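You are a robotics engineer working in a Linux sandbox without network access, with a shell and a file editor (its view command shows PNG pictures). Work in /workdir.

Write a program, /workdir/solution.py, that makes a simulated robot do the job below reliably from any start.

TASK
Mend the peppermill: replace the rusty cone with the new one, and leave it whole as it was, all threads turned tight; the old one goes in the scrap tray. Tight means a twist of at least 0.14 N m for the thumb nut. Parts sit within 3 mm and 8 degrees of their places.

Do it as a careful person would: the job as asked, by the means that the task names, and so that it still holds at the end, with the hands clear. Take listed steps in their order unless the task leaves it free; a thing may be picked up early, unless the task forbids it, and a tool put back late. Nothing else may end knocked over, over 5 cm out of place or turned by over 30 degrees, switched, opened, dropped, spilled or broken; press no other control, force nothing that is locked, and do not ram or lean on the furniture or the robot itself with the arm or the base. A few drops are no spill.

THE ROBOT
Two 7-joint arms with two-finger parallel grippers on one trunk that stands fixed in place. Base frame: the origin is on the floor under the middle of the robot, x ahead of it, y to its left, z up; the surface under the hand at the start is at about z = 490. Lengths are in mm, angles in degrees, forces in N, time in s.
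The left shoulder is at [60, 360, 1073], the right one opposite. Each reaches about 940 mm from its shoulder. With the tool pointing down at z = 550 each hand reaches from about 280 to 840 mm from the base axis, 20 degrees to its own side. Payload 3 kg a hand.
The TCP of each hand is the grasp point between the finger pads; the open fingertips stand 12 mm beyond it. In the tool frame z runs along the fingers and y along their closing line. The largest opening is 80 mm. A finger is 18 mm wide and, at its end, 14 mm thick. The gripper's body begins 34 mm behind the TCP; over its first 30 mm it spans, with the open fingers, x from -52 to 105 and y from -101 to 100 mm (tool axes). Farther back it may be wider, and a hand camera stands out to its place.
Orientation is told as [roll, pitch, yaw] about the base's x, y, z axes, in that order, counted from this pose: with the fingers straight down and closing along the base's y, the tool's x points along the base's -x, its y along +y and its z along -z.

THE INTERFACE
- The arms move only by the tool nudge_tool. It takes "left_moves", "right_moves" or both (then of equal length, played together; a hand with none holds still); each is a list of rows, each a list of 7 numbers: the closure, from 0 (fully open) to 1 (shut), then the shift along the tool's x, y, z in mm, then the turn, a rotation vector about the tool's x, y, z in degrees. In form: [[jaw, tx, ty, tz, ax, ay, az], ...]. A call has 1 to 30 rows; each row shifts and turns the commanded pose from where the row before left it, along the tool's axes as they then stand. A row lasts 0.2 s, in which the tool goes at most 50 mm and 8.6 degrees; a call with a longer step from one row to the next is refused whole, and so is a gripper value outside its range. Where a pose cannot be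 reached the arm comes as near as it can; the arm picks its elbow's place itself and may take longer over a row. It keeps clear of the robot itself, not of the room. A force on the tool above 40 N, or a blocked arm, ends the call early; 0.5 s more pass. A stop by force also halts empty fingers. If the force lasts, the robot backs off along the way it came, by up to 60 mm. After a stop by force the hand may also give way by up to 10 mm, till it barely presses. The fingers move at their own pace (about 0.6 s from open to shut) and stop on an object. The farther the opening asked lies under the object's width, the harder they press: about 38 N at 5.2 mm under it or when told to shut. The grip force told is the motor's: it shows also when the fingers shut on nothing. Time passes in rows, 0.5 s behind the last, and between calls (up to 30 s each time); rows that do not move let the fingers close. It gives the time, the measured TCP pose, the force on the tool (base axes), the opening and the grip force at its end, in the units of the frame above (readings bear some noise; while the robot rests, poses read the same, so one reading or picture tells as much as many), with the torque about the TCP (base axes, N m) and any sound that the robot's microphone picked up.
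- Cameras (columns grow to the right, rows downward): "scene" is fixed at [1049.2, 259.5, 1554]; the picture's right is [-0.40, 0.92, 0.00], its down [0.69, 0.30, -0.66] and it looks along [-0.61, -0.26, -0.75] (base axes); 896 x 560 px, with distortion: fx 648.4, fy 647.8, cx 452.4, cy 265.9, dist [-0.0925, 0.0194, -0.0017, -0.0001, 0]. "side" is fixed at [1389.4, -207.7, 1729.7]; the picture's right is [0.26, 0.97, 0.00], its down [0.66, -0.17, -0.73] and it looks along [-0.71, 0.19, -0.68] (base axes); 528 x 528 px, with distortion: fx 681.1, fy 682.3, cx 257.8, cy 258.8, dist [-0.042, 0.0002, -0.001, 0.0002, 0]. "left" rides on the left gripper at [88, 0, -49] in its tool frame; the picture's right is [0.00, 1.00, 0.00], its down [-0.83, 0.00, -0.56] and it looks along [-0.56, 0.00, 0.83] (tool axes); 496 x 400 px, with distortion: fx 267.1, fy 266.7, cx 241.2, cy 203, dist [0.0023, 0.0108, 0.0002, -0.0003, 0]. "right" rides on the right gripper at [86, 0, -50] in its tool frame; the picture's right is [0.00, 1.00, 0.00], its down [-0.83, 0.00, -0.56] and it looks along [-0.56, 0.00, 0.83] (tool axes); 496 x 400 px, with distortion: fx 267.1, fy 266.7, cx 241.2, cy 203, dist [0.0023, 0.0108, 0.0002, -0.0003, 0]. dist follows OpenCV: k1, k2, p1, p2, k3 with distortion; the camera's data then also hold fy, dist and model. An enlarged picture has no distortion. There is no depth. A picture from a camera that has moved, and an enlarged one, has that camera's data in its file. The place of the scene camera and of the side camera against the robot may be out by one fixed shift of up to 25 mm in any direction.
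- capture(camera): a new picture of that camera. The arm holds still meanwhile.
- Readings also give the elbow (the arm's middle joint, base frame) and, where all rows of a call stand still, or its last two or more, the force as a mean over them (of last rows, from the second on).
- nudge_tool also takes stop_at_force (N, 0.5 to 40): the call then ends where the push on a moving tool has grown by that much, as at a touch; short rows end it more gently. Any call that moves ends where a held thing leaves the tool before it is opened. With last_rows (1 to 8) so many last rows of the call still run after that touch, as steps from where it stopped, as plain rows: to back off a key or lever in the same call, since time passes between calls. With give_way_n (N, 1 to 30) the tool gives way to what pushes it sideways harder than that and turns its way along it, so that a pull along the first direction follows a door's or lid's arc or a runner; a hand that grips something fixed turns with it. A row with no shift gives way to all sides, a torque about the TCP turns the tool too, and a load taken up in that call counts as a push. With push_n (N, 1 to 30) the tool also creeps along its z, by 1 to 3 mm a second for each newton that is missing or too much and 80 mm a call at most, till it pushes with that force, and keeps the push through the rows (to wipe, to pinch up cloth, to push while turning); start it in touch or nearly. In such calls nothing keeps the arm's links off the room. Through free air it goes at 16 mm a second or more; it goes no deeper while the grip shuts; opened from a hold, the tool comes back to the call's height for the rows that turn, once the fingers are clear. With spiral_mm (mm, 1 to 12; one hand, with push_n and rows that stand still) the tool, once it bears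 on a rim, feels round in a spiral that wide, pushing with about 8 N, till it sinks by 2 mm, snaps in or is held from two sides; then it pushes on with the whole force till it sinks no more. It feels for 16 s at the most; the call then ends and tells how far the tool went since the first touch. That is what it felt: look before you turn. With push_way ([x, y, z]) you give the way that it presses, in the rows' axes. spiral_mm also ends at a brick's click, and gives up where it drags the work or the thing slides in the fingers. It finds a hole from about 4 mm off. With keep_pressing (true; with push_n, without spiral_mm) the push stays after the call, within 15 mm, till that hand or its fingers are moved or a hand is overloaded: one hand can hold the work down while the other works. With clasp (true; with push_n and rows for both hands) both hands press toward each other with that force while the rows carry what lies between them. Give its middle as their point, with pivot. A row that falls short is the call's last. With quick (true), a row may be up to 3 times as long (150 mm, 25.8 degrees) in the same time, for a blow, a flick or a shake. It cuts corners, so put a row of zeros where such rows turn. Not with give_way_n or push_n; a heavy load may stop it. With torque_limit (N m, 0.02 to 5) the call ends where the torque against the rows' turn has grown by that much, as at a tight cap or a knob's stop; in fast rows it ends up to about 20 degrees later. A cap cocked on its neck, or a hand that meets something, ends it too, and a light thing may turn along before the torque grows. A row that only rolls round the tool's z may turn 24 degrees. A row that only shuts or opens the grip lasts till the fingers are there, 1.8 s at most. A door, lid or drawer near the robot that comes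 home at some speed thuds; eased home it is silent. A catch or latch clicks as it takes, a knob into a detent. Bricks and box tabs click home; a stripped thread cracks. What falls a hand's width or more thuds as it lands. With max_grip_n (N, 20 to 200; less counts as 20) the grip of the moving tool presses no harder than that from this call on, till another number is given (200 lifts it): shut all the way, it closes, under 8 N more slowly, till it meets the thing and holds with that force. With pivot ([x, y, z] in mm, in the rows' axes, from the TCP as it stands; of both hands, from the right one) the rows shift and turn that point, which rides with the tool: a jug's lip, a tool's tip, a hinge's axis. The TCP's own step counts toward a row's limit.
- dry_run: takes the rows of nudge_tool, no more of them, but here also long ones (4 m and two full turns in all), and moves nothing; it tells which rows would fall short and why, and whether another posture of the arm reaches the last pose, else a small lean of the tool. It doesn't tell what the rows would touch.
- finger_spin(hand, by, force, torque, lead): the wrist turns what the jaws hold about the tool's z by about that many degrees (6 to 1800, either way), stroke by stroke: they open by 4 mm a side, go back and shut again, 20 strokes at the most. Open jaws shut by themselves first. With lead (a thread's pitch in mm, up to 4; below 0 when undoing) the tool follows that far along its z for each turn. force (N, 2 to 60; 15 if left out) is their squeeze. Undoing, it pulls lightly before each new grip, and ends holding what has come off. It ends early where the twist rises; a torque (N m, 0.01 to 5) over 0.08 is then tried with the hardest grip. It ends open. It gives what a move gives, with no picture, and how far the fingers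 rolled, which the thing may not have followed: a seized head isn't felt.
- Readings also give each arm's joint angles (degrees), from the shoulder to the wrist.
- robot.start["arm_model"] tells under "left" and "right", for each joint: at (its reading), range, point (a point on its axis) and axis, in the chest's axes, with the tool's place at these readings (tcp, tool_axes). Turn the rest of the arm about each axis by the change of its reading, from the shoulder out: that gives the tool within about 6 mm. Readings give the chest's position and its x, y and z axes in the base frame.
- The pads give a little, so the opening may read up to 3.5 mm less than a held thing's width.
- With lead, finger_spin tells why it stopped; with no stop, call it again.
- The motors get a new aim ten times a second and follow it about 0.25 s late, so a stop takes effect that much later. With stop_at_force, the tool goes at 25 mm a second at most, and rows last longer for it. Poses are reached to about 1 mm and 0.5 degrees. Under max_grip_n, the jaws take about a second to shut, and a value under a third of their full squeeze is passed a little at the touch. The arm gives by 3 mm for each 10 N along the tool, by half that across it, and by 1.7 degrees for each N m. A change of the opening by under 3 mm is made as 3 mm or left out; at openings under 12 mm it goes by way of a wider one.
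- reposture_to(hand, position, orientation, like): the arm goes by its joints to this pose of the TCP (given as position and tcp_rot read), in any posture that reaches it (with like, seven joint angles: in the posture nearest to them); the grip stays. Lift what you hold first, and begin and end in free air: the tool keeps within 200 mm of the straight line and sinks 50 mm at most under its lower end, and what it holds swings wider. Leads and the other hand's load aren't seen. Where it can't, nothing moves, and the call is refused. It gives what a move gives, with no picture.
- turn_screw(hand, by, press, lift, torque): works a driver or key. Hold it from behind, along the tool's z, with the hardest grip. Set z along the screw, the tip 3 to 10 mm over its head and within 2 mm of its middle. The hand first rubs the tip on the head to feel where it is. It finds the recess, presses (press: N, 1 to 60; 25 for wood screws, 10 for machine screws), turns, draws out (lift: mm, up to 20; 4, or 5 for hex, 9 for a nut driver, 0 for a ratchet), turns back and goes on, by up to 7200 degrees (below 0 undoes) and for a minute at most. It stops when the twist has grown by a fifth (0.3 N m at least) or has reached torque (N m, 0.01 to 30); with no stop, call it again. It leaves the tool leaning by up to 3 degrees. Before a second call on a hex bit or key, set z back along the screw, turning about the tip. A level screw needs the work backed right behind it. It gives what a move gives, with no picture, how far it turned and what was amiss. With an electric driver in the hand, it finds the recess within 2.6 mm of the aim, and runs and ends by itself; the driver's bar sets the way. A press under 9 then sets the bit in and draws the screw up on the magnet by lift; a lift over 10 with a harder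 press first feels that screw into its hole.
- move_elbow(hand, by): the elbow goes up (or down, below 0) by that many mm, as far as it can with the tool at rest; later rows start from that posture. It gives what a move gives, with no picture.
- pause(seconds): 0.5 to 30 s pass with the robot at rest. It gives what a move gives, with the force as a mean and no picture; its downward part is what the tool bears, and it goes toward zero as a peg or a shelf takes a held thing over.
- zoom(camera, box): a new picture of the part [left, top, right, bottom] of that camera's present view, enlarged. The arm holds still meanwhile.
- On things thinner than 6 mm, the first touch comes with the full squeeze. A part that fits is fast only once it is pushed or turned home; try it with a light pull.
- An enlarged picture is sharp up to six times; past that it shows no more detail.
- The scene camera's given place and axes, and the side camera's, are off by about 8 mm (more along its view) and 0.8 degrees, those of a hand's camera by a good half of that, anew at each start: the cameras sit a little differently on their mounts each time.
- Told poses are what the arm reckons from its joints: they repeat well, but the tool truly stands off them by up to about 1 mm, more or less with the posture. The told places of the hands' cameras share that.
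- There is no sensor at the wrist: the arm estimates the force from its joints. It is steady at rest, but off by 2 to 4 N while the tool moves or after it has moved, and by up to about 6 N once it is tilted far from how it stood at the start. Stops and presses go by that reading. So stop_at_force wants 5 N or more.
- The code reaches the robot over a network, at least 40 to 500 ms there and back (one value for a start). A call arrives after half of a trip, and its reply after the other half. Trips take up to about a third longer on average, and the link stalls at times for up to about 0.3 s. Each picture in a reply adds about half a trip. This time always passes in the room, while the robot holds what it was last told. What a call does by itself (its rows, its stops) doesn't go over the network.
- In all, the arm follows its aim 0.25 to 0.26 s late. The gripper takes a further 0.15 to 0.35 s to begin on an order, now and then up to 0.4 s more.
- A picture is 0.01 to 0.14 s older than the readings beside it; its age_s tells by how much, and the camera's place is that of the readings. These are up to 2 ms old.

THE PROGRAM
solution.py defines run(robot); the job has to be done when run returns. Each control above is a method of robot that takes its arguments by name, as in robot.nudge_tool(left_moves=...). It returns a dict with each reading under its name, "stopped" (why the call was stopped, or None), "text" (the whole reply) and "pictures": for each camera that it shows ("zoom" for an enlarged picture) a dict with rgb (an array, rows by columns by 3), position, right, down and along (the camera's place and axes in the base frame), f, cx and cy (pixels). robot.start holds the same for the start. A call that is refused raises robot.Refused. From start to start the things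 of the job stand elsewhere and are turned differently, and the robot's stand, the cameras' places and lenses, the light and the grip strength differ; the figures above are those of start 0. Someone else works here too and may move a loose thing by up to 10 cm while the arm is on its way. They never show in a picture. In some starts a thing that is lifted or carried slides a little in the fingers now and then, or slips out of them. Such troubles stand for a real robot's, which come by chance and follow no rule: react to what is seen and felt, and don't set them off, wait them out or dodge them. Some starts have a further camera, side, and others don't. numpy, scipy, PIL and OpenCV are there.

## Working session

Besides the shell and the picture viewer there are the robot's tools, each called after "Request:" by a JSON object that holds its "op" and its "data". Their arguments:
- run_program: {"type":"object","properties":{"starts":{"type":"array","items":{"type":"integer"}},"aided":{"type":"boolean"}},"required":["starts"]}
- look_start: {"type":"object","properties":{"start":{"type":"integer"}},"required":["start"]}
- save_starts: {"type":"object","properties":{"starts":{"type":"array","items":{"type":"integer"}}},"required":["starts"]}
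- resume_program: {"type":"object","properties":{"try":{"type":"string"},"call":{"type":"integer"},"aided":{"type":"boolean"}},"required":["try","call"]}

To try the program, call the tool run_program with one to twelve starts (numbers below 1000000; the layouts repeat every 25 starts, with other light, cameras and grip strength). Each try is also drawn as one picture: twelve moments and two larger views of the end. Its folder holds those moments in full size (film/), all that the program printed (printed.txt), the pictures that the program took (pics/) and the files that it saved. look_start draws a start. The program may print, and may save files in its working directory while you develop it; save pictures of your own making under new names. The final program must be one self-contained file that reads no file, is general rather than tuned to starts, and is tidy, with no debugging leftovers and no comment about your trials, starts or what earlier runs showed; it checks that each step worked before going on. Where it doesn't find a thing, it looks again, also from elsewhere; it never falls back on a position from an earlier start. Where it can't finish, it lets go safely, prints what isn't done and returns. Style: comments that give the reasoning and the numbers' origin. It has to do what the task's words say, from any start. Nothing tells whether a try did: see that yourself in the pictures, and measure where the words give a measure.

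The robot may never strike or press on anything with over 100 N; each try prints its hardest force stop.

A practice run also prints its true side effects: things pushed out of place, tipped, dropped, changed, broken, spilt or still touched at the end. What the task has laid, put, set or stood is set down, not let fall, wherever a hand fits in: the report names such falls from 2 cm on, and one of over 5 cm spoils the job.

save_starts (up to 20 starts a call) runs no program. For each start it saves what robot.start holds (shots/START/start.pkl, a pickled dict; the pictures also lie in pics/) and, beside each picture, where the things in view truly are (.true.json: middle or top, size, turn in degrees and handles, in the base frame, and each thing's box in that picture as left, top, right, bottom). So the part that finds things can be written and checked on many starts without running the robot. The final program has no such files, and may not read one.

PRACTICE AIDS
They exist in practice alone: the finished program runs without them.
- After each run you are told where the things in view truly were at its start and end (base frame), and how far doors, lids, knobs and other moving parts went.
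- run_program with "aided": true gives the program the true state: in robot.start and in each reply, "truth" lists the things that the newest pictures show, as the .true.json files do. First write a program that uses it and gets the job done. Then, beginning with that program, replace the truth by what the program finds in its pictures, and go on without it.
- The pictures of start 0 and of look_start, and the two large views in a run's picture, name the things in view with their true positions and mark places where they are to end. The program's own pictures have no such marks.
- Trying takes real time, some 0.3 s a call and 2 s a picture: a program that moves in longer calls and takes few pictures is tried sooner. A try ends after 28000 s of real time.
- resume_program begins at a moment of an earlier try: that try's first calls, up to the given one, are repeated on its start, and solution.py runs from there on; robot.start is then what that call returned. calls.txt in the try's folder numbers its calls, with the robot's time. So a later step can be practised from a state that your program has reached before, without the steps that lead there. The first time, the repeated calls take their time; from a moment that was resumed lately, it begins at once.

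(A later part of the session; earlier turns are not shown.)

```bash
cd /workdir; sed -n 1,330p src/f_job.py
```

```text
# ------------------------------------------------------------------------------------- handling

HOVER = 55.0     # the TCP's height over a grip for the last look
ROOM = 14.0      # how much wider than a part the fingers open to take it or let it go
STROKE = 300.0   # the last joint runs through 328 degrees


def opening_for(part, pose, grasp):
    return part.span(inv(grasp) @ pose)[1] + ROOM


def leaned_grasp(part, pose, point, yaw, lean):
    """A grasp at a point of a part, with the fingertips a millimetre or more over its floor.

    Above zero, lean tips the hand away from its camera. Over a table there is room for that from
    -21 to 39 degrees.
    """
    x, y, z = apply(pose, point)
    floor, a = apply(pose, part.shape.points)[:, 2].min(), math.radians(abs(lean))
    z = max(z, floor + 12 * math.cos(a) + 9 * math.sin(a) + 1.2)
    return shift(x, y, z) @ turn(z=yaw) @ turn(y=lean) @ DOWN


class Handler(Bench):
    """Taking parts and putting them down. After a Setback each step goes on from what is so."""

    def __init__(self, robot):
        super().__init__(robot)
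        self.other = Arm(robot, 'right')
        self.yaws = {}   # how each part sat on the spindle at first

    def insist(self, step, *arguments):
        for _ in range(6):
            try:
                return step(*arguments)
            except Setback as setback:
                print(f'Trying again: {setback}.')
        raise Failure('six attempts failed')

    # ----- choosing a grasp

    def grasps(self, part, pose, yaw=None):
        """Tool poses that hold an upright part, those nearest to this yaw of the tool first."""
        yaw = self.arm.coordinates(self.arm.aim)[3] if yaw is None else yaw
        for lean in (0, 10, -10, 20, -20) if part.shape is CONE else (0,):
            poses = [pose @ shift(z=part.grip) @ turn(z=skew) @ turn(y=lean) @ DOWN
                     for skew in part.skews]
            if part is not crank:
                poses.sort(key=lambda grasp: abs(self.arm.coordinates(grasp)[3] - yaw))
            yield from poses

    def over_spindle(self, part, grasp):
        """From a grasp of the seated part, the pose in which its foot is 5 mm over the tip."""
        return shift(z=SPINDLE_TIP + 5 - part.seat) @ grasp

    def seating(self, part, hold, exact=False):
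        """The tool pose that seats a part held like this, turned as it was if that can be."""
        for yaw in sorted(range(0, 1 if exact else 360, part.period), key=lambda a: abs(wrap(a))):
            pose = self.mill @ shift(z=part.seat) @ turn(z=self.yaws[part] + yaw) @ inv(hold)
            if self.arm.reaches(pose) and self.arm.reaches(self.over_spindle(part, pose)):
                return pose
        return None

    def fits(self, grasp, opening):
        """Whether the arm reaches a grasp and can come straight down to it."""
        return all(self.arm.reaches(pose) and self.clearance(pose, opening, load=False) > 0.3
                   for pose in (shift(z=rise) @ grasp for rise in (0, 25, HOVER)))

    def useful_grasps(self, part, pose):
        """Grasps on the table from which a part can be seated, stood up or turned over."""
        if tilt(pose) < 45:
            # The nut is taken with the hand wound up for its first turn.
            wound = self.arm.middle_yaw(self.mill[:3, 3]) + STROKE / 2
            grasps = self.grasps(part, pose, wound if part is nut else None)
        elif tilt(pose) > 135:
            floor = apply(pose, part.shape.points)[:, 2].min()
            grasps = self.grasps(part, shift(*pose[:2, 3], floor) @ turn(z=bearing(pose[:3, 0])))
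        else:   # on its side: the hand leans toward the part's top as far as it can
            point, top = part.handles[0][0], bearing(pose[:3, 2])
            grasps = (leaned_grasp(part, pose, point, top + swing, lean)
                      for swing, lean in ((0, 39), (180, -21), (0, 35), (180, -17), (0, 31)))
        return (grasp for grasp in grasps if self.fits(grasp, opening_for(part, pose, grasp)))

    def rescue_grasps(self, part, pose):
        """Grasps that only serve to fetch a part from beside the mill or from far out."""
        for lean, (point, axis) in itertools.product((0, 10, -10, 20, -20, 30, 39), part.handles):
            along = pose[:3, axis]
            for swing in range(0, 360, 15 if abs(along[2]) > 0.7 else 180):
                grasp = leaned_grasp(part, pose, point, bearing(along) + swing, lean)
                if self.fits(grasp, opening_for(part, pose, grasp)):
                    yield grasp

    def choose_grasp(self, part, pose):
        """A useful grasp or None; if it can be, one from which the part is seated as it sat."""
        grasps = self.useful_grasps(part, pose)
        if tilt(pose) < 45 and part in (bridge, wheel, crank):
            return min(grasps, default=None, key=lambda grasp: [
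                self.seating(part, inv(grasp) @ pose, exact) is None for exact in (True, False)])
        return next(grasps, None)

    # ----- taking

    def close_on(self, part, pose, grasp):
        """Come down around the part, shut the fingers and check that they hold it."""
        opening = self.arm.asked
        self.move(shift(z=28) @ grasp)
        if self.arm.feel(grasp, 7.0):
            self.move(shift(z=HOVER) @ grasp)
            raise Setback(f'the fingers met something at the {part.name}')
        self.arm.play([grasp] * 2)
        self.arm.grip(0.0)
        if abs(self.arm.opening - (opening - ROOM)) > 2.5:
            self.arm.grip(opening)
            self.move(shift(z=HOVER) @ grasp)
            raise Setback(f'the fingers did not close on the {part.name}')
        self.note_hold(part, pose)

    def note_hold(self, part, pose):
        self.stack.pop(part, None)
        self.loose.pop(part, None)
        self.held, self.hold, self.grip_width = part, inv(self.arm.pose) @ pose, self.arm.opening
        self.hold[1, 3] -= part.span(self.hold)[0]   # the pads draw it onto their middle plane

    def askew(self):
        """The angle between the held part's axis and the hand's."""
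        return tilt(self.hold @ DOWN)

    def take_off(self, part):
        """Lift a part off the spindle."""
        for _ in range(2):
            pose = self.place(part)
            grasp = next((g for g in self.grasps(part, pose) if self.arm.reaches(g)
                          and self.arm.reaches(self.over_spindle(part, g))), None)
            if grasp is None:
                raise Failure(f'the {part.name} is out of reach')
            self.arm.asked = opening_for(part, pose, grasp)
            self.travel(self.arm.within_reach(shift(z=LOOK_HEIGHT - part.seat - part.grip) @ grasp))
            self.see_mill()
            if part is crank:
                self.see_crank()
            change = self.place(part) @ inv(pose)
            if abs(bearing(change[:3, 0])) < 10:
                break
        self.close_on(part, self.place(part), change @ grasp)
        self.heed(self.arm.feel(self.over_spindle(part, self.arm.aim), 10.0))

    def pick_up(self, part):
        """Take a part from the table. One that lies awkwardly is first laid in a better place."""
        for _ in range(6):
            if part in self.lost:
                self.search(part, self.lost[part])
            pose = self.loose[part]
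            useful = self.choose_grasp(part, pose)
            grasp = next(self.rescue_grasps(part, pose), None) if useful is None else useful
            if grasp is None:
                raise Failure(f'the hand cannot get at the {part.name}')
            self.arm.asked = opening_for(part, pose, grasp)
            self.travel(shift(z=HOVER) @ grasp)
            seen = self.see_close(part, pose, 12)
            if seen is None:
                self.lost[part] = pose[:3, 3]
                continue
            self.loose[part] = seen
            if apart(seen, pose) < 4 and abs(bearing((seen @ inv(pose))[:3, 0])) < 5:
                self.close_on(part, seen, seen @ inv(pose) @ grasp)
                self.move(shift(z=25) @ self.arm.aim)
                if useful is not None:
                    return
                self.insist(self.unload)
        raise Setback(f'the {part.name} did not stay where it was seen')

    # ----- putting down

    def lower(self, goal, speed=10.0):
        """Go down till the load meets something. Returns how far over the goal that was."""
        stopped = self.arm.feel(shift(z=-6) @ goal, 6.0, speed)
        self.check_fingers()
        return self.arm.pose[2, 3] - goal[2, 3] if stopped else -math.inf

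    def let_go(self):
        self.held = None
        self.arm.grip(self.grip_width + ROOM)
        self.move(self.arm.within_reach(shift(z=HOVER) @ self.arm.aim, 0))

    def free_place(self, part, rest):
        """Where to lay the held part like this, with room to take it again.

        Returns the tool's pose for that, and the pose in which the part will settle.
        """
        now = bearing((self.arm.aim @ self.hold @ inv(rest))[:3, 0])
        others = self.things(but=[BOARD])
        for spot, swing in itertools.product(self.spots, (0, 45, -45, 90, -90, 135, -135, 180)):
            place = shift(*spot, self.table()) @ turn(z=now + swing)
            points, goal = apply(place @ rest, part.shape.points), place @ rest @ inv(self.hold)
            # If the part has slid up between the fingers, their tips meet the table first.
            tips = apply(goal, [(x, y, 12) for x in (-9, 9) for y in (-40, 40)])[:, 2].min()
            goal = shift(z=max(self.table() + 1 - tips, 0)) @ goal
            settled = place @ part.rest(rest)[0]
            if (self.bare(points).min() > 25 and self.arm.slack(goal) > 40
                    and all(shape.gap(apply(inv(at), points)).min() > 50 for shape, at in others)
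                    and self.fits(goal, self.grip_width + ROOM)
                    and self.clearance(shift(z=15) @ goal, 60, load=False) > 12
                    and next(self.useful_grasps(part, settled), None) is not None):
                return goal, settled
        raise Failure(f'there is no room for the {part.name}')

    def set_on_table(self, part, rest=UPRIGHT):
        """Set the held part down on bare table near the mill."""
        goal, settled = self.free_place(part, rest)
        # The last 50 mm are felt for, in case something has been put there.
        self.travel(shift(z=50) @ goal)
        stopped = self.arm.feel(shift(z=10) @ goal, 6.0)
        self.check_fingers()
        if stopped or abs(self.lower(goal)) > 5.9:
            self.spots = [spot for spot in self.spots if apart(shift(*spot), settled) > 40]
            self.move(shift(z=30) @ self.arm.aim)
            raise Setback(f'the {part.name} did not meet the table where it should')
        self.loose[part] = settled
        self.let_go()

    def unload(self):
        """Free the hand of what it holds, laying that down the way up that it is."""
        if self.held:
            self.set_on_table(self.held, self.held.rest(self.arm.aim @ self.hold)[0])

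    # ----- parts that have fallen over

    def stand_up(self, part):
        """Swing the hand over and set the part on the edge of its foot; let go, it rocks upright.

        A cone's weight lies 13 mm over a foot of 17 mm radius, so it does so from up to 51 degrees;
        the other parts are about as steady.
        """
        axis = np.cross(inv(self.hold)[:3, 2], [0, 0, -1])
        for lean in range(20, 43, 3):
            pose = turn(*(lean * axis / np.linalg.norm(axis)))
            pose = shift(z=-apply(pose, part.shape.points)[:, 2].min()) @ pose
            if self.clearance(shift(-2000, 0, self.table()) @ pose @ inv(self.hold), 40,
                              load=False) > 0.5:
                break
        self.set_on_table(part, pose)

    def turn_over(self, part):
        """Pass an upside-down part to the right hand, which takes it from its top side."""
        left, right, home = self.arm, self.other, self.other.aim
        middle = np.array([self.mill[0, 3] - 230, 0, self.table() + 190])
        self.travel(tool(middle, 0))
        self.move(tool(middle, 0, (-90, 0)))
        self.see_hold()
        pose = left.pose @ self.hold
        # The right fingers go crosswise to the left ones on the nut, beside them on the bridge.
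        if part is bridge:
            grasp = tool(apply(pose, [0, 0, 11]) - [36, 0, 0], 0, (90, 0))
        else:
            grasp = tool(apply(pose, [0, 0, part.grip]), -90, (90, 0))
        right.asked = opening_for(part, pose, grasp)
        try:
            if right.move(grasp @ shift(z=-120), grasp @ shift(z=-35)) or right.feel(grasp, 7.0):
                right.move(grasp @ shift(z=-120))
                raise Setback('the hands met')
            right.grip(0.0)
            self.held = None
            left.grip(self.grip_width + ROOM)
            left.move(left.aim @ shift(z=-60), tool(middle + [0, 430, 100], 0))
            self.arm = right
            self.note_hold(part, pose)
            self.grip_width = part.span(self.hold)[1]
            self.move(tool(middle, 0))
            self.insist(self.unload)
        finally:
            self.arm = left
            right.move(shift(z=max(middle[2] - right.aim[2, 3], 0)) @ right.aim, home)


# ------------------------------------------------------------------------------------------ job

TIGHT = 0.14   # N m


class Mender(Handler):
    """The steps of the job."""

    def __init__(self, robot):
        super().__init__(robot)
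        self.home = self.arm.aim
        self.idle_torques = []   # what the arm reads about the spindle with nothing in its fingers

    def take_stock(self):
        """Note how bridge and crank stand, and find the board, the tray and the new cone."""
        self.stack = {part: shift(z=part.seat) for part in (old_cone, wheel, nut)}
        _, pose = self.see_on_spindle(self.see_mill(), bridge, (0, 90), [0])
        self.mill = self.mill @ turn(z=90 * round(bearing(pose[:3, 0]) / 90))
        self.stack[bridge] = shift(z=bridge.seat)
        self.see_crank()
        self.yaws = {part: bearing(pose[:3, 0]) for part, pose in self.stack.items()}
        self.survey()
        self.search(tray, self.mill[:3, 3] + [0, -150, 0])
        self.search(new_cone, self.mill[:3, 3] + [0, 150, 0])

    def take(self, part):
        """Get a part into the fingers, upright, from wherever it is."""
        for _ in range(6):
            if part in self.lost:
                self.find_lost(part)
            if part in self.loose:
                self.pick_up(part)
            elif part is nut and part in self.stack:
                self.unscrew()
            elif part in self.stack:
                self.take_off(part)
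            if self.askew() < 25:
                return
            self.see_hold()
            (self.stand_up if self.askew() < 135 else self.turn_over)(part)
        raise Failure(f'the {part.name} cannot be set upright')

    def park(self, part):
        self.take(part)
        self.see_hold()
        self.set_on_table(part)

    def scrap(self):
        """See to it that the rusty cone is in the tray."""
        if old_cone in self.lost:
            self.find_lost(old_cone)
        if old_cone in self.loose and self.over_tray(apply(self.loose[old_cone], CONE.middle)):
            return
        self.take(old_cone)
```

```bash
cd /workdir; sed -n 330,620p src/f_job.py; cat dev/debug.py dev/p3.py dev/p4.py dev/build.sh dev/lg.sh dev/vt.py dev/sub.py
```

```text
        self.take(old_cone)
        for _ in range(4):
            if tray in self.lost:
                self.search(tray, self.lost[tray])
            self.travel(self.arm.within_reach(shift(z=90) @ self.tray_goal(), 0))
            seen = self.see_close(tray, self.loose[tray], 15)
            if seen is not None:
                self.loose[tray] = seen
                self.see_hold()
                return self.set_in_tray()
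            self.search(tray, self.loose[tray][:3, 3])
        raise Setback('the tray did not stay where it was seen')

    def set_in_tray(self):
        goal = self.tray_goal()
        self.travel(shift(z=30) @ goal)
        stopped = self.arm.feel(shift(z=10) @ goal, 6.0)
        self.check_fingers()
        if stopped or abs(self.lower(goal)) > 5.9:
            self.move(shift(z=40) @ self.arm.aim)
            raise Setback('the rusty cone did not meet the floor of the tray')
        pose = shift(*(self.arm.pose @ self.hold)[:2, 3], self.loose[tray][2, 3] + TRAY_FLOOR)
        self.let_go()
        seen = self.see_close(old_cone, pose, 12)
        if seen is None:
            self.lost[old_cone] = pose[:3, 3]
            raise Setback('the rusty cone was not seen in the tray')
        self.loose[old_cone] = seen

    def tray_goal(self):
        """The tool pose that stands the held cone in the tray, as near its middle as can be."""
        middle = self.loose[tray] @ shift(z=TRAY_FLOOR)
        outward = bearing(middle[:3, 3] - self.arm.shoulder)
        now = bearing((self.arm.aim @ self.hold)[:3, 0])
        # The floor of 83 x 103 mm leaves the skirt 25 and 35 mm to each side.
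        places = list(itertools.product((0, 15, -15), (0, 25, -25)))
        for lean, place in itertools.product((0, 8, 16), places):
            foot = apply(middle, [*place, 16.7 * math.sin(math.radians(lean))])
            for way, swing in itertools.product((0, 40, -40) if lean else (0,),
                                                sorted(range(-180, 180, 20), key=abs)):
                goal = (shift(*foot) @ turn(z=outward + way) @ turn(y=-lean)
                        @ turn(z=now + swing - outward - way) @ inv(self.hold))
                if self.arm.slack(goal) > 8 and self.fits(goal, self.grip_width + ROOM):
                    return goal
        raise Failure('the hand cannot get at the tray')

    def put_on(self, part):
        """Thread a part onto the spindle and lower it to its seat."""
        self.take(part)
        if part is new_cone:   # it is round, so it goes in turned as it is
            self.yaws[part] = bearing((inv(self.mill) @ self.arm.aim @ self.hold)[:3, 0])
        over = self.over_spindle(part, self.aim_at_seat(part))
        self.travel(self.arm.within_reach(shift(z=8) @ over, 0))
        self.see_mill()
        self.see_hold()
        goal = self.aim_at_seat(part)
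        over = self.over_spindle(part, goal)
        self.move(over)
        self.arm.play([self.arm.aim] * 3)
        # The arm is good to a millimetre and a bore has 0.3 mm of play. The chamfers make up the
        # rest: the arm gives 1 mm sideways to 7 N, which takes about twice that push on them.
        stopped = self.arm.feel(shift(z=-13) @ over, 14.0, 10.0)
        stopped = stopped or self.arm.feel(shift(z=5) @ goal, 9.0)
        self.check_fingers()
        rise = self.arm.pose[2, 3] - goal[2, 3] if stopped else self.lower(goal)
        if rise > 2.5 or rise < -6:
            self.heed(self.arm.feel(over, 10.0))
            raise Setback(f'the {part.name} did not go down to its seat')
        yaw = bearing((inv(self.mill) @ goal @ self.hold)[:3, 0])
        self.stack[part] = shift(z=part.seat) @ turn(z=yaw)
        self.let_go()

    def aim_at_seat(self, part):
        goal = self.seating(part, self.hold)
        if goal is None:
            raise Failure(f'the {part.name} cannot be brought to its seat')
        return goal

    # ----- the nut

    def around_nut(self, rise, swing):
        """The tool on the spindle's axis, swung from the middle of the last joint's range."""
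        point = self.mill[:3, 3] + [0, 0, nut.seat + nut.grip + rise]
        return tool(point, self.arm.middle_yaw(point) + swing)

    def roll(self, angle, rise=0.0, **options):
        """Turn the hand about its own axis, rising evenly; above zero undoes the nut."""
        count = max(math.ceil(abs(angle) / 23), 1)
        return self.arm.play([shift(z=rise * share) @ self.arm.aim @ turn(z=-angle * share)
                              for share in np.arange(1, count + 1) / count], **options)

    def twist(self, angle, extra=0.0):
        """Turn the nut, following its thread. A jam ends the turn before it can drag the mill."""
        lead = angle / 360 * PITCH
        self.stack[nut] = shift(z=lead) @ self.stack[nut]
        return self.roll(angle, lead + extra, torque_limit=0.45 if angle > 0 else 0.3)

    def grip_nut(self, swing):
        """Wind the open hand to swing, renew the nut's rise, and shut the fingers on it."""
        self.arm.grip(NUT_WIDTH + ROOM)
        if apart(self.arm.aim, self.mill) > 3 or self.arm.aim[2, 3] > self.place(nut)[2, 3] + 30:
            self.travel(self.arm.within_reach(self.around_nut(70, swing)))
            self.see_mill()
            self.move(self.around_nut(30, swing))
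            self.heed(self.arm.feel(self.around_nut(self.rise(), swing), 7.0))
        else:
            self.heed(self.roll(self.arm.coordinates(self.around_nut(0, swing))[3]
                                - self.arm.coordinates(self.arm.aim)[3]))
        self.move(self.around_nut(self.rise(), swing))
        self.idle_torques.append(self.arm.torque[2])
        self.move(self.around_nut(self.see_nut(), swing))
        self.idle_torques.append(self.arm.torque[2])
        self.arm.grip(0.0)
        if abs(self.arm.opening - NUT_WIDTH) > 2.5:
            self.arm.grip(NUT_WIDTH + ROOM)
            raise Setback('the fingers did not close on the thumb nut')

    def unscrew(self):
        """Undo the nut stroke by stroke, and lift it off as soon as a light pull finds it free."""
        for _ in range(16):
            self.grip_nut(-STROKE / 2)
            hold = inv(self.arm.pose) @ self.place(nut)
            # Near the thread's end the hand runs ahead of it, to keep the free nut off the tip.
            ahead = 0.8 if self.rise() > THREAD - 2.5 else 0.0
            self.twist(STROKE, ahead)
            low = self.arm.aim
            if ahead and not self.arm.feel(shift(z=8) @ low, 6.0, 10.0):
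                self.note_hold(nut, self.arm.pose @ hold)
                self.grip_width = NUT_WIDTH
                self.check_fingers()
                self.move(self.arm.within_reach(shift(z=5) @ self.arm.aim, 0))
                return
            if ahead:
                self.move(shift(z=-ahead) @ low)
        raise Failure('the thumb nut does not come off')

    def start_nut(self):
        """Set the nut on the spindle's tip and give it its first turn."""
        self.take(nut)
        self.travel(self.arm.within_reach(self.around_nut(25, STROKE / 2), 0))
        self.see_mill()
        self.see_hold()
        turned = self.around_nut(0, STROKE / 2) @ self.hold
        axis = shift(*self.mill[:3, 3]) @ shift(z=SPINDLE_TIP) @ turn(z=bearing(turned[:3, 0]))
        goal = axis @ inv(self.hold)
        self.move(shift(z=5) @ goal)
        self.arm.play([self.arm.aim] * 3)
        if abs(self.lower(goal)) > 4:
            self.move(shift(z=20) @ goal)
            raise Setback('the thumb nut did not meet the spindle')
        # Another millimetre keeps it pressed on the tip with about 3 N.
        axis[2, 3] += self.arm.aim[2, 3] - goal[2, 3] - 1.0
        self.arm.play([axis @ shift(z=-angle / 360 * PITCH) @ turn(z=-angle) @ inv(self.hold)
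                       for angle in np.linspace(0, STROKE, 39)[1:]], torque_limit=0.3)
        self.check_fingers()
        self.held, self.stack[nut] = None, shift(z=nut.seat + THREAD - 1)

    def ease_nut(self):
        """Undo the seated nut by a third of a turn, which frees the crank."""
        self.grip_nut(0)
        self.twist(120)

    def screw_down(self):
        """Run the nut down to a third of a turn short of its seat."""
        if nut in self.lost:
            self.find_lost(nut)
        if nut not in self.stack:
            self.start_nut()
        for _ in range(14):
            self.grip_nut(STROKE / 2)
            left = self.rise() / PITCH * 360
            if left < 170:
                break
            # As long as the thread may not have caught, the hand presses lightly.
            press = 1.0 if self.rise() > THREAD - 0.7 else 0.0
            if self.twist(-min(STROKE, left - 120), -press) and self.rise() < PITCH:
                self.ease_nut()
                break
        else:
            raise Failure('the thumb nut does not run down its thread')
        self.arm.grip(NUT_WIDTH + ROOM)

    def tighten(self):
        """Turn the nut on in small steps till the pads slip on it.

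        They do so at 0.2 to 0.35 N m, which is tight and overdoes nothing. One reading is good to
        0.08 N m, hence the mean of eight, taken against the readings with open fingers.
        """
        self.grip_nut(STROKE / 2)
        # Pressed down by 2 mm, about 7 N, the mill holds more twist before it turns along.
        self.move(shift(z=-2) @ self.arm.aim)
        torques, yaw = [0.0] * 7, bearing(self.mill[:3, 0])
        for _ in range(int(STROKE / 10)):
            self.heed(self.roll(-10, -0.1))
            torques.append(self.arm.torque[2] - np.mean(self.idle_torques))
            if torques[-1] > TIGHT / 2:
                self.see_mill()
            # The mill turns along only from 0.3 N m on, so that tells as much.
            tight = np.mean(torques[-8:]) > 1.15 * TIGHT or wrap(yaw - bearing(self.mill[:3, 0])) > 6
            if tight:
                break
        self.arm.grip(NUT_WIDTH + ROOM)
        self.move(shift(z=40) @ self.arm.aim)
        if not tight:
            raise Setback('the thumb nut is not tight')

    def crank_yaw(self):
        """Look at the mill from above. Returns the crank's yaw against it."""
        self.travel(self.vantage(self.mill[:3, 3], LOOK_HEIGHT + 15))
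        self.see_mill()
        self.see_crank()
        return bearing(self.stack[crank][:3, 0])

    def set_crank(self, yaw):
        """Nudge the loose crank to this yaw, with the fingers astride its arm."""
        for _ in range(3):
            start = self.crank_yaw()
            angle = wrap(yaw - start)
            if abs(angle) < 2.5:
                return
            path = [self.mill @ turn(z=start + a) @ shift(35, 0, crank.seat + 14)
                    for a in np.linspace(0, angle, 2 + int(abs(angle) / 4))]
            # Leaning the hand 6 degrees gains 20 mm of reach.
            choices = [[pose @ turn(x=lean) @ turn(z=swing) @ DOWN for pose in path]
                       for lean in (0, 6, -6) for swing in (0, 180)]
            poses = next((poses for poses in choices if all(map(self.arm.reaches, poses))), None)
            if poses is None:
                return
            self.arm.asked = 28.0
            self.move(self.arm.within_reach(shift(z=60) @ poses[0], 0), shift(z=20) @ poses[0])
            self.heed(self.arm.feel(poses[0], 7.0))
            self.arm.grip(14.5)   # the arm is 12.7 mm wide
            self.heed(self.arm.play(poses + poses[-1:] * 2))
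            self.arm.grip(28.0)
            self.move(self.arm.within_reach(shift(z=60) @ self.arm.aim, 0))

    def fasten(self):
        """Screw the nut on tight, with the crank where it was."""
        drag = 2.0   # the nut takes the crank along by about this much as it seats
        for attempt in range(3):
            if attempt:
                self.insist(self.ease_nut)
            self.insist(self.screw_down)
            self.insist(self.set_crank, self.yaws[crank] + drag)
            self.insist(self.tighten)
            off = wrap(self.insist(self.crank_yaw) - self.yaws[crank])
            if abs(off) < 6:
                return
            drag -= off
        raise Failure('the crank does not stay in its place')

    # ----- the whole

    def plan(self):
        """The steps in their order, each as its wording, its method and the method's arguments."""
        return [('find the mill', self.calibrate),
                ('find the tray and the new cone', self.take_stock),
                *((f'take off the {part.name}', self.park, part)
                  for part in (nut, crank, wheel, bridge)),
                ('put the rusty cone in the tray', self.scrap),
                *((f'put on the {part.name}', self.put_on, part)
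                  for part in (new_cone, bridge, wheel, crank)),
                ('screw the thumb nut on tight', self.fasten)]

    def withdraw(self):
        """Lay down what is still held, and take the open hand up and back to where it began."""
        with contextlib.suppress(Failure):
            self.insist(self.unload)
        if self.held:   # there is no free place, so it is set on whatever is below
            self.arm.feel(shift(z=self.table() - self.arm.aim[2, 3]) @ self.arm.aim)
        self.arm.grip(min(self.arm.opening + ROOM, 80.0))
        rise = max(self.home[2, 3] - self.arm.aim[2, 3], 0)
        self.arm.move(shift(z=min(rise, HOVER)) @ self.arm.aim,
                      self.arm.within_reach(shift(z=rise) @ self.arm.aim), self.home)


def run(robot):
    mender = Mender(robot)
    steps = mender.plan()
    try:
        mender.other.move(shift(-100, -230, 0) @ mender.other.aim)   # out of the left arm's way
        while steps:
            mender.insist(*steps[0][1:])
            del steps[0]
        print('The mill is mended.')
    except (Failure, robot.Refused) as reason:
        print(f'Stopped: {reason}. Not done: {", ".join(step[0] for step in steps)}.')
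    with contextlib.suppress(robot.Refused):
        mender.withdraw()


# =========================================================================== dev logging
import pickle, time as _time
np.set_printoptions(suppress=True, precision=2, linewidth=200)
LOG = []; STATE = dict(t=0.0, calls=0, truth={})
NAMES = {id(MILL): 'MILL', id(TRAY): 'TRAY', id(CONE): 'CONE', id(BRIDGE): 'BRIDGE', id(WHEEL): 'WHEEL', id(CRANK): 'CRANK', id(NUT): 'NUT', id(BOARD): 'BOARD'}
def _p(p): return '[%.2f %.2f %.2f y%.1f t%.1f]' % (*p[:3, 3], bearing(p[:3, 0]), tilt(p))
OUT = open('log.txt', 'w')
def say(*a): print('%d|%.0f' % (STATE['calls'], STATE['t']), *a, file=OUT, flush=True)
class Spy:
    def __init__(s, robot): s.r = robot; s.start = robot.start; s.Refused = robot.Refused
    def __getattr__(s, k):
        f = getattr(s.r, k)
        def call(**kw):
            r = f(**kw); STATE['calls'] += 1; STATE['t'] = r.get('time_s', STATE['t']); STATE['reply'] = r
            for o in r.get('truth') or []:
                if isinstance(o, dict) and 'centre' in o: STATE['truth'][o['name']] = o
            if k == 'nudge_tool':
                extra = [l for l in r['text'].split('\n') if not l.startswith(('left_', 'right_', 'chest', 'time_s', 'left joints', 'right joints', 'stops so far'))]; extra = [l.replace('the force on the tool changed by as much as was asked; the commanded pose now lies on the row\'s line, as far along as the tool got', 'TOUCH') for l in extra]
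                rows = kw.get('left_moves') or kw.get('right_moves')
                h = 'left' if 'left_moves' in kw else 'right'
                say((' N%d' if h == 'left' else ' R%d') % len(rows), {a: b for a, b in kw.items() if not a.endswith('moves')} or '', r[h + '_position'], r[h + '_tcp_rot'], 'F', r[h + '_wrist_force'], 'Tz', r[h + '_wrist_torque'][2], 'o', r[h + '_opening'], r[h + '_gripper_force'], extra or '')
            return r
        return call
_vinit = View.__init__
def _vi(s, picture, error=np.eye(4)):
    _vinit(s, picture, error); s.picture, s.error, s.call = picture, error, STATE['calls']
View.__init__ = _vi
def record(tag, view, shape, pose, share, **kw):
    pic = dict(view.picture); pic['rgb'] = cv2.imencode('.png', pic['rgb'])[1]
    b = STATE.get('bench')
    LOG.append(dict(tag=tag, call=view.call, pic=pic, error=view.error, shape=NAMES.get(id(shape), 'PADS'), pose=pose, share=share,
                    screens=[(NAMES.get(id(s), 'FINGERS'), p) for s, p in view.screens], tool=b.arm.pose.copy(), opening=b.arm.opening, truth=dict(STATE['truth']), **kw))
_locate = locate
def locate(view, shape, poses, *a, **kw):
    import sys
    t = _time.time(); share, pose = _locate(view, shape, poses, *a, **kw); who = sys._getframe(1).f_code.co_name
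    say('SEE', who, NAMES.get(id(shape), 'PADS'), '%.2f' % share, _p(pose), '%.1fs' % (_time.time() - t)); record(who, view, shape, pose, share)
    return share, pose
_binit = Bench.__init__
def _bi(s, robot): _binit(s, robot); STATE['bench'] = s
Bench.__init__ = _bi
_sinit = Setback.__init__
def _si(s, *a): _sinit(s, *a); say('SETBACK', *a)
Setback.__init__ = _si
_amove = Arm.move
def _am(s, *g):
    r = _amove(s, *g); d = inv(g[-1]) @ s.pose
    if np.linalg.norm(d[:3, 3]) > 0.7 or tilt(d) > 0.4: say('RESID', d[:3, 3], round(tilt(d), 2))
    return r
Arm.move = _am
def wrapped(fn):
    def run(robot):
        import traceback
        try: fn(Spy(robot))
        except Exception: say(traceback.format_exc()); print('EXC', traceback.format_exc().strip().split('\n')[-1][-200:])
        finally: pickle.dump(LOG, open('log.pkl', 'wb'))
    return run
_see_hold = Bench.see_hold
def _sh(s):
    h = s.hold.copy(); _see_hold(s); f = lambda h: np.r_[apply(h, [0, 0, s.held.grip]), Rotation.from_matrix((h @ DOWN)[:3, :3]).as_euler('zyx', degrees=True)]
    say('HOLD', s.held.name, f(h), '->', f(s.hold))
Bench.see_hold = _sh
_refine = refine
def refine(view, shape, pose, *a, **kw):
    import sys
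    share, p = _refine(view, shape, pose, *a, **kw); who = sys._getframe(1).f_code.co_name
    if who == 'see_hold': say('SEE tight', NAMES.get(id(shape)), '%.2f' % share, _p(p)); record('tight', view, shape, p, share)
    return share, p
_insist = Handler.insist
def _in(s, step, *a):
    say('STEP', step.__name__, *[getattr(x, 'name', x) for x in a]); return _insist(s, step, *a)
Handler.insist = _in
_lower = Handler.lower
def _lo(s, *a, **k):
    r = _lower(s, *a, **k); say('CONTACT %.2f' % r); return r
Handler.lower = _lo
_cal = Bench.calibrate
def _ca(b):
    _cal(b); say('CAL', b.error[:3, 3], Rotation.from_matrix(b.error[:3, :3]).as_rotvec(degrees=True), _p(b.mill))
Bench.calibrate = _ca

_finit = Failure.__init__
def _fi(s, *a): _finit(s, *a); say('FAILURE', *a)
Failure.__init__ = _fi
for _n in ('stand_up', 'turn_over', 'pick_up', 'unload', 'find_lost', 'search'):
    def _w(f, n=_n):
        def g(s, *a, **k):
            say('DO', n, *[getattr(x, 'name', '') for x in a[:1]]); return f(s, *a, **k)
        g.__name__ = n
        return g
    _c = Handler if _n in Handler.__dict__ else Bench
    setattr(_c, _n, _w(getattr(_c, _n)))
_close = Handler.close_on
def _cl(s, part, pose, grasp):
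    t = STATE['truth'].get(part.name) or STATE['truth'].get('mill ' + part.name) or {}
    say('GRASP', part.name, _p(pose), 'tool', s.arm.coordinates(grasp), 'truth', t.get('centre'), t.get('tilt')); return _close(s, part, pose, grasp)
Handler.close_on = _cl
run = wrapped(run)

# ---- dev fault injection: open the fingers at a random row of a carry
import random
INJ = dict(n=0, max=4, p=0.4, rng=None, on=False)
_travel = Bench.travel
def _tr(s, goal):
    if INJ['rng'] is None: INJ['rng'] = random.Random(int(s.home[0, 3] * 100) + SEED)
    INJ['on'] = bool(s.held) and INJ['n'] < INJ['max'] and np.linalg.norm(goal[:3, 3] - s.arm.aim[:3, 3]) > 120 and INJ['rng'].random() < INJ['p'] and s.arm.side == 'left' and s.askew() < 25
    try: return _travel(s, goal)
    finally: INJ['on'] = False
Bench.travel = _tr
_play = Arm.play
def _pl(s, poses, **o):
    if not INJ['on']: return _play(s, poses, **o)
    INJ['on'] = False; INJ['n'] += 1
    k = INJ['rng'].randrange(0, min(len(poses), 27) - 2); rows = []
    for i, pose in enumerate(poses[:k + 3]):
        step = inv(s.aim) @ pose; s.aim = pose
        rows.append([1.0 if i < k else 1 - (s.opening + 10) / 80, *step[:3, 3].tolist(), *Rotation.from_matrix(step[:3, :3]).as_rotvec(degrees=True).tolist()])
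    say('INJECT', STATE['bench'].held.name, k, 'of', len(poses), 'at', poses[min(k + 1, len(poses) - 1)][:3, 3] - STATE['bench'].mill[:3, 3])
    s.read(s.robot.nudge_tool(left_moves=rows)); s.read(s.robot.nudge_tool(left_moves=[[1, 0, 0, 0, 0, 0, 0]]))
    return 'injected'
Arm.play = _pl
SEED = 1
#!/bin/bash
cd /workdir; cat src/a_geometry.py src/b_models.py src/b2_parts.py src/c_vision.py src/d_arm.py src/e_eyes.py $(ls src/f_job.py 2>/dev/null) "$@" > solution.py; python3 -m py_compile solution.py && wc -l solution.py
#!/bin/bash
# lg.sh run from to [grep -v pattern]
awk -F'|' -v a=$2 -v b=$3 '$1+0>=a && $1+0<=b' /workdir/runs/$1/log.txt | grep -v "${4:-RESID}" | sed -e "s/{'stop_at_force': \([0-9.]*\)}/sf\1/; s/'stopped in row \([0-9]*\) (left hand): TOUCH'/TOUCH\1/; s/, / /g; s/ [0-9.]*s$//" | cut -c1-${5:-170}
import sys, json, glob, pickle, time
exec(''.join(open(f'/workdir/src/{n}.py').read() for n in ('a_geometry', 'b_models', 'b2_parts', 'c_vision', 'd_arm', 'e_eyes')))
np.set_printoptions(suppress=True, precision=2, linewidth=170)
def loadpic(run, n):
    f = glob.glob(f'/workdir/runs/{run}/pics/{n:03d}_*.png')[0]; j = json.load(open(f[:-4] + '.json'))
    j = j.get('camera', j) if not 'position' in j else j
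    j['rgb'] = cv2.imread(f)[:, :, ::-1]; return j
def draw(view, items, label=''):
    im = view.rgb[:, :, ::-1].copy()
    for shape, pose in items:
        P, uv, n = view.outline(shape, inv(view.pose) @ pose)
        if not len(P): continue
        s = view.scale(apply(pose, shape.middle)); tol = 2 * max(0.15 * s, .5)
        off, w = view.edges_near(uv, n, max(.4 * s, 1.6))
        for u, o, ww in zip(uv, off, w):
            cv2.circle(im, tuple(np.round(u * 8).astype(int).clip(-9999, 9999).tolist()), 9, (0, 255, 0) if ww > .4 and abs(o) < tol else (0, 0, 255), -1, cv2.LINE_AA, 3)
    cv2.putText(im, label, (4, 16), 0, .5, (255, 0, 255), 2)
    return im
def sheet(ims, cols, f='/tmp/m.png', w=496, h=400):
    out = []
    for im in ims:
        s = min(w / im.shape[1], h / im.shape[0]); im = cv2.resize(im, None, fx=s, fy=s, interpolation=cv2.INTER_AREA) if abs(s - 1) > .02 else im
        c = np.zeros((h, w, 3), np.uint8); c[:im.shape[0], :im.shape[1]] = im[:h, :w]; out.append(c)
    while len(out) % cols: out.append(out[0] * 0)
    cv2.imwrite(f, np.vstack([np.hstack(out[i:i + cols]) for i in range(0, len(out), cols)]))
def ypr(p): return np.r_[p[:3, 3], bearing(p[:3, 0]), tilt(p)]
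def load(run): return pickle.load(open(f'/workdir/runs/{run}/log.pkl', 'rb'))
def mkview(e, screens=True):
    pic = dict(e['pic']); pic['rgb'] = cv2.imdecode(pic['rgb'], 1); v = View(pic, e['error'])
    if screens: v.screens = [(Shape(4.0, *finger_blocks(e['opening'])) if n == 'FINGERS' else globals()[n], p) for n, p in e['screens']]
    return v
def multifit(V, shape, pose, spread, reaches=(3, 2, 1.5, 1, .6, .4)):
    x, s = fit([(v, shape) for v in V], lambda x: [inv(v.pose) @ varied(pose, x) for v in V], spread, reaches)
    return s, varied(pose, x)
import glob
def _find(a):
    hits = [f for f in sorted(glob.glob('/workdir/src/*.py')) for _ in range(open(f).read().count(a))]
    if len(hits) != 1: print('!!! NOT APPLIED', len(hits), repr(a[:90])); return None
    return hits[0]
def sub(a, b):
    f = _find(a)
    if f: s = open(f).read(); open(f, 'w').write(s.replace(a, b))
def between(a, b, new):
    f = _find(a)
    if f:
        s = open(f).read(); i = s.index(a); j = s.find(b, i + 1) if b else len(s)
        if j < 0: print('!!! NO END', repr(b)); return
        open(f, 'w').write(s[:i] + new + s[j:])
```

```bash
cd /workdir; for s in 28 30 31 25; do echo "== $s"; ls runs/018_start$s | head -20; cat runs/018_start$s/printed.txt | tail -5; tail -4 runs/018_start$s/log.txt | cut -c1-200; tail -3 runs/018_start$s/calls.txt | cut -c1-200; ls -la --time-style=full-iso runs/018_start$s/log.txt; done; du -sh runs; df -h /workdir
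```

```text
== 28
calls.txt
film
film.png
log.txt
pics
printed.txt
solution.py
Trying again: the crank slipped out of the fingers.
106|203 SEE see_mill MILL 0.68 [767.66 181.44 784.54 y85.0 t0.0] 0.5s
107|203 SEE see_on_spindle CRANK 0.12 [767.31 181.19 925.24 y-154.3 t0.3] 5.3s
107|203 DO search crank
108|207  N9  [687.0, 221.6, 1084.3] [0.2, 0.0, -12.5] F [0.8, -1.2, -0.3] Tz 0.0 o 39.9 0.1 
108 207.3 s nudge_tool
109 207.5 s zoom
110 207.7 s zoom
-rw-r--r-- 1 agent agent 11508 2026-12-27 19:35:52.875205305 +0000 runs/018_start28/log.txt
== 30
calls.txt
film
film.png
log.txt
pics
printed.txt
solution.py
Trying again: the setting wheel slipped out of the fingers.
Trying again: the bridge slipped out of the fingers.
144|270 DO find_lost bridge
145|272  N1  [748.7, 244.5, 983.2] [-0.1, 0.1, -76.6] F [0.0, -0.1, -0.3] Tz -0.15 o 40.0 0.1 
145|272 DO search bridge
146|276  N17  [748.7, 244.4, 1084.5] [-0.2, -0.1, -9.5] F [0.0, -0.2, -0.1] Tz -0.15 o 40.0 0.0 
146 276.0 s nudge_tool
147 276.1 s zoom
148 276.3 s zoom
-rw-r--r-- 1 agent agent 16776 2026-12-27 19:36:52.659862528 +0000 runs/018_start30/log.txt
== 31
calls.txt
film
film.png
log.txt
pics
printed.txt
solution.py
Trying again: the bridge slipped out of the fingers.
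129|266 DO find_lost bridge
130|268  N1  [509.2, -33.6, 889.8] [-0.1, 0.2, -72.5] F [0.2, 0.2, -0.3] Tz -0.07 o 40.0 0.0 
130|268 DO search bridge
131|271  N14  [509.0, -33.7, 1084.2] [0.0, 0.0, -41.4] F [0.2, -1.2, -0.1] Tz -0.02 o 40.0 0.1 
131 271.3 s nudge_tool
132 271.6 s zoom
133 272.0 s zoom
-rw-r--r-- 1 agent agent 14671 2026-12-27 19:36:57.011862712 +0000 runs/018_start31/log.txt
== 25
calls.txt
film
film.png
log.txt
pics
printed.txt
solution.py
Trying again: the thumb nut slipped out of the fingers.
Trying again: the crank slipped out of the fingers.
Trying again: the crank did not stay where it was seen.
651|10795 SEE see_lying CRANK 0.39 [651.57 -169.54 796.41 y1.4 t86.5] 31.2s
651|10795 SEE see_lying CRANK 0.33 [712.41 -153.83 782.35 y179.4 t88.5] 33.5s
652|10795 SEE see_lying CRANK 0.19 [586.32 -74.02 771.39 y-73.1 t2.0] 38.3s
652|10795 SEE see_lying CRANK 0.30 [610.09 -69.32 782.38 y-88.6 t90.1] 28.2s
650 10796.0 s zoom
651 10826.3 s zoom
652 10856.7 s zoom
-rw-r--r-- 1 agent agent 103476 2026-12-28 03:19:09.497032422 +0000 runs/018_start25/log.txt
2.2G	runs
Filesystem      Size  Used Avail Use% Mounted on
/dev/vda        252G  3.8G   78G   5% /
```

```bash
cd /workdir; for r in runs/01[4-7]_*; do grep -B2 -H "slipped" $r/log.txt 2>/dev/null | cut -c1-260; done | sed 's#runs/##; s#/log.txt##' | head -70
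```

```text
015_start0-172|438  N1  [722.3, 48.9, 917.2] [-0.1, 0.1, -69.5] F [-0.1, 0.3, 0.6] Tz 0.14 o 13.8 37.6 
015_start0-173|440  N18 {'stop_at_force': 10.0} [722.2, 48.9, 944.6] [0.0, 0.0, -69.5] F [-1.9, 0.9, -2.9] Tz -0.1 o 7.5 38.3 ['stopped in row 9 (left hand): TOUCH']
015_start0:173|440 SETBACK the rusty cone slipped out of the fingers
015_start8-217|406  N30  [593.6, 41.9, 986.3] [0.2, -0.3, -162.1] F [0.9, -1.2, 2.3] Tz 0.02 o 0.0 22.8 ['heard: thud', 'stopped in row 5 (left hand): the held thing left the tool; the commanded pose is now the measured one']
015_start8-217|406 RESID [  7.83 164.02  38.76] 0.36
015_start8:217|406 SETBACK the thumb nut slipped out of the fingers
016_start0-155|366  N4  [739.2, 169.3, 853.9] [-0.1, -19.9, -75.2] F [-0.6, -0.8, -0.1] Tz 0.02 o 0.0 29.4 ['stopped in row 4 (left hand): the held thing left the tool; the commanded pose is now the measured one']
016_start0-155|366 RESID [0.59 0.64 0.24] 0.27
016_start0:155|366 SETBACK the new cone slipped out of the fingers
016_start8-172|347  N16  [757.2, 67.9, 1022.1] [-0.2, 0.0, -126.5] F [1.7, 0.4, 0.9] Tz -0.06 o 0.0 24.6 ['heard: thud', 'stopped in row 13 (left hand): the held thing left the tool; the commanded pose is now the measured one']
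016_start8-172|347 RESID [ 45.07 -24.09   0.13] 0.38
016_start8:172|347 SETBACK the bridge slipped out of the fingers
017_start12-101|205  N30  [752.5, 151.6, 982.0] [0.5, 0.6, -65.0] F [-0.4, -2.6, -0.4] Tz 0.12 o 0.0 30.0 ['stopped in row 9 (left hand): the held thing left the tool; the commanded pose is now the measured one']
017_start12-101|205 RESID [ 191.06   -7.68 -160.47] 2.91
017_start12:101|205 SETBACK the crank slipped out of the fingers
017_start15-227|475  N1  [605.9, 33.7, 784.6] [-0.1, 0.0, -20.8] F [0.1, -0.2, -0.4] Tz 0.04 o 26.4 41.2 
017_start15-228|476  N4  [605.9, 33.7, 809.9] [-0.1, 0.0, -20.8] F [0.0, 0.4, 0.6] Tz -0.04 o 0.0 27.6 ['stopped in row 4 (left hand): the held thing left the tool; the commanded pose is now the measured one']
017_start15:228|476 SETBACK the thumb nut slipped out of the fingers
017_start23-119|270  N19  [776.6, 88.0, 981.8] [-0.1, 0.2, 3.6] F [0.0, 1.0, -3.1] Tz -0.1 o 0.0 27.8 ['stopped in row 5 (left hand): the held thing left the tool; the commanded pose is now the measured one']
017_start23-119|270 RESID [-212.12 -128.83 -149.01] 0.08
017_start23:119|270 SETBACK the setting wheel slipped out of the fingers
```

```bash
cd /workdir; for s in 20 32 27 22; do echo "== $s"; grep -v " N[0-9]\|RESID\|see_mill\|tight\|HOLD\|see_hold" runs/018_start$s/log.txt | tail -22 | cut -c1-170; done
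```

```text
== 20
162|339 CONTACT 0.26
164|342 STEP put_on bridge
164|342 DO pick_up bridge
166|346 SEE see_close BRIDGE 0.84 [440.80 93.28 769.66 y87.9 t0.4] 1.6s
166|346 GRASP bridge [440.80 93.28 769.66 y87.9 t0.4] tool [440.81  93.37 784.16 -92.15  -0.38   0.05] truth [441.0, 94.0, 776.0] 0
179|371 CONTACT -0.03
181|374 STEP put_on setting wheel
181|374 DO pick_up setting wheel
183|378 SEE see_close WHEEL 0.83 [536.00 140.85 770.11 y132.8 t0.1] 0.2s
183|378 GRASP setting wheel [536.00 140.85 770.11 y132.8 t0.1] tool [536.01 140.86 783.61 -92.22  -0.04   0.04] truth [536.0, 141.0, 775.0] 0
188|387 INJECT setting wheel 9 of 15 at [-43.7   32.24 190.  ]
190|392 SETBACK the setting wheel slipped out of the fingers
190|392 DO find_lost setting wheel
194|399 SEE see_on_spindle WHEEL 0.13 [711.13 12.60 916.80 y87.8 t0.2] 0.8s
194|399 DO search setting wheel
197|402 SEE see_lying WHEEL 0.11 [614.19 -193.99 770.04 y0.0 t0.0] 0.7s
197|402 SEE see_lying WHEEL 0.53 [614.66 -197.03 802.07 y0.5 t89.7] 2.7s
198|402 SEE see_close WHEEL 0.57 [614.64 -193.95 802.08 y0.4 t89.6] 0.5s
198|402 DO pick_up setting wheel
198|402 FAILURE the hand cannot get at the setting wheel
198|402 STEP unload
198|402 DO unload
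== 32
257|499 SEE see_lying WHEEL 0.88 [681.81 160.27 801.96 y122.8 t89.5] 0.7s
258|499 SEE see_lying WHEEL 0.10 [833.35 308.00 769.95 y0.0 t0.0] 0.3s
258|499 SEE see_lying WHEEL 0.18 [809.17 328.32 802.05 y-165.2 t90.8] 0.7s
259|499 SEE see_lying WHEEL 0.11 [840.59 -80.98 783.90 y0.0 t0.0] 0.1s
259|499 SEE see_lying WHEEL 0.26 [840.54 -77.82 787.89 y171.8 t92.4] 0.7s
262|509 SEE see_lying WHEEL 0.12 [847.65 -92.85 770.02 y-0.0 t0.0] 0.3s
262|509 SEE see_lying WHEEL 0.27 [848.02 -107.29 802.00 y-2.3 t91.6] 0.7s
263|509 SEE see_lying WHEEL 0.10 [569.96 290.58 784.02 y0.0 t0.0] 0.2s
263|509 SEE see_lying WHEEL 0.30 [583.17 284.78 802.02 y-1.8 t94.5] 1.1s
264|509 SEE see_lying WHEEL 0.09 [575.06 -2.73 769.97 y0.0 t0.0] 0.3s
264|509 SEE see_lying WHEEL 0.21 [597.71 -22.95 801.77 y-35.9 t94.3] 1.2s
265|509 SEE see_lying WHEEL 0.10 [593.60 -34.39 787.62 y-0.0 t0.0] 0.1s
265|509 SEE see_lying WHEEL 0.26 [630.56 -56.66 805.54 y-35.2 t93.3] 0.7s
268|519 SEE see_lying WHEEL 0.08 [692.60 582.70 770.03 y-0.0 t0.0] 0.2s
268|519 SEE see_lying WHEEL 0.22 [688.99 593.41 788.03 y33.8 t89.9] 0.6s
269|519 SEE see_lying WHEEL 0.18 [673.13 333.38 769.98 y0.0 t0.0] 0.3s
269|519 SEE see_lying WHEEL 0.51 [665.59 339.43 788.05 y-2.2 t90.9] 0.8s
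270|519 SEE see_close WHEEL 0.52 [665.57 340.71 788.00 y-2.0 t91.2] 0.3s
270|519 DO pick_up setting wheel
270|519 FAILURE the hand cannot get at the setting wheel
270|519 STEP unload
270|519 DO unload
== 27
226|486 DO pick_up crank
228|491 SEE see_close CRANK 0.83 [547.74 166.74 770.82 y-156.0 t2.7] 1.2s
228|491 GRASP crank [547.74 166.74 770.82 y-156.0 t2.7] tool [ 547.18  166.43  784.31 -155.95    1.32   -2.38] truth [510.0, 150.0, 789.0] 3
241|514 CONTACT 0.15
243|518 STEP fasten
243|518 STEP screw_down
243|518 DO pick_up thumb nut
245|524 SEE see_close NUT 0.93 [547.10 86.42 770.38 y3.3 t0.1] 0.2s
245|524 GRASP thumb nut [547.10 86.42 770.38 y3.3 t0.1] tool [547.09  86.4  784.88  63.32   0.07  -0.05] truth [548.0, 87.0, 781.0] 0
250|532 INJECT thumb nut 11 of 15 at [  0.    0.  195.5]
252|537 SETBACK the thumb nut slipped out of the fingers
252|537 DO find_lost thumb nut
256|543 SEE see_on_spindle NUT 0.16 [771.72 54.92 943.96 y108.5 t0.1] 0.5s
256|543 DO search thumb nut
259|547 SEE see_lying NUT 0.57 [660.73 67.89 784.49 y0.0 t0.1] 0.3s
259|547 SEE see_lying NUT 0.67 [660.75 68.04 806.44 y0.0 t180.0] 0.2s
259|547 SEE see_lying NUT 0.31 [651.06 68.91 797.44 y-3.2 t89.0] 2.6s
260|547 SEE see_close NUT 0.63 [661.07 68.65 806.48 y-0.1 t179.8] 0.2s
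260|547 DO pick_up thumb nut
260|547 FAILURE the hand cannot get at the thumb nut
260|547 STEP unload
260|547 DO unload
== 22
392|725 SEE see_on_spindle NUT 0.73 [773.43 152.36 940.98 y95.0 t0.3] 0.2s
395|731 STEP screw_down
399|734 SEE see_on_spindle NUT 0.72 [773.11 151.58 941.33 y95.4 t0.3] 0.3s
402|738 STEP set_crank 228.51940359696516
405|743 SEE see_on_spindle CRANK 0.63 [773.01 152.46 927.17 y-127.9 t2.0] 1.2s
414|763 SEE see_on_spindle CRANK 0.68 [773.70 152.69 925.92 y-38.2 t1.8] 1.4s
421|775 SEE see_on_spindle NUT 0.73 [773.12 151.46 941.37 y95.5 t0.2] 0.2s
451|798 STEP crank_yaw
454|801 SEE see_on_spindle CRANK 0.64 [773.65 152.46 926.58 y-95.5 t0.6] 1.3s
454|801 STEP ease_nut
461|811 SEE see_on_spindle NUT 0.73 [773.08 152.73 941.09 y95.2 t0.2] 0.2s
464|816 STEP screw_down
468|820 SEE see_on_spindle NUT 0.72 [772.88 151.81 941.40 y94.9 t0.4] 0.2s
471|824 STEP set_crank 239.12605054221115
474|830 SEE see_on_spindle CRANK 0.65 [773.32 152.59 926.17 y-92.8 t1.4] 1.4s
483|848 SEE see_on_spindle CRANK 0.57 [773.13 152.60 926.02 y-27.0 t1.7] 1.2s
490|859 SEE see_on_spindle NUT 0.71 [772.70 151.81 941.49 y95.4 t0.3] 0.3s
518|882 STEP crank_yaw
521|885 SEE see_on_spindle CRANK 0.60 [772.87 152.80 926.17 y-29.8 t0.7] 0.9s
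521|885 FAILURE the crank does not stay in its place
521|885 STEP unload
521|885 DO unload
```

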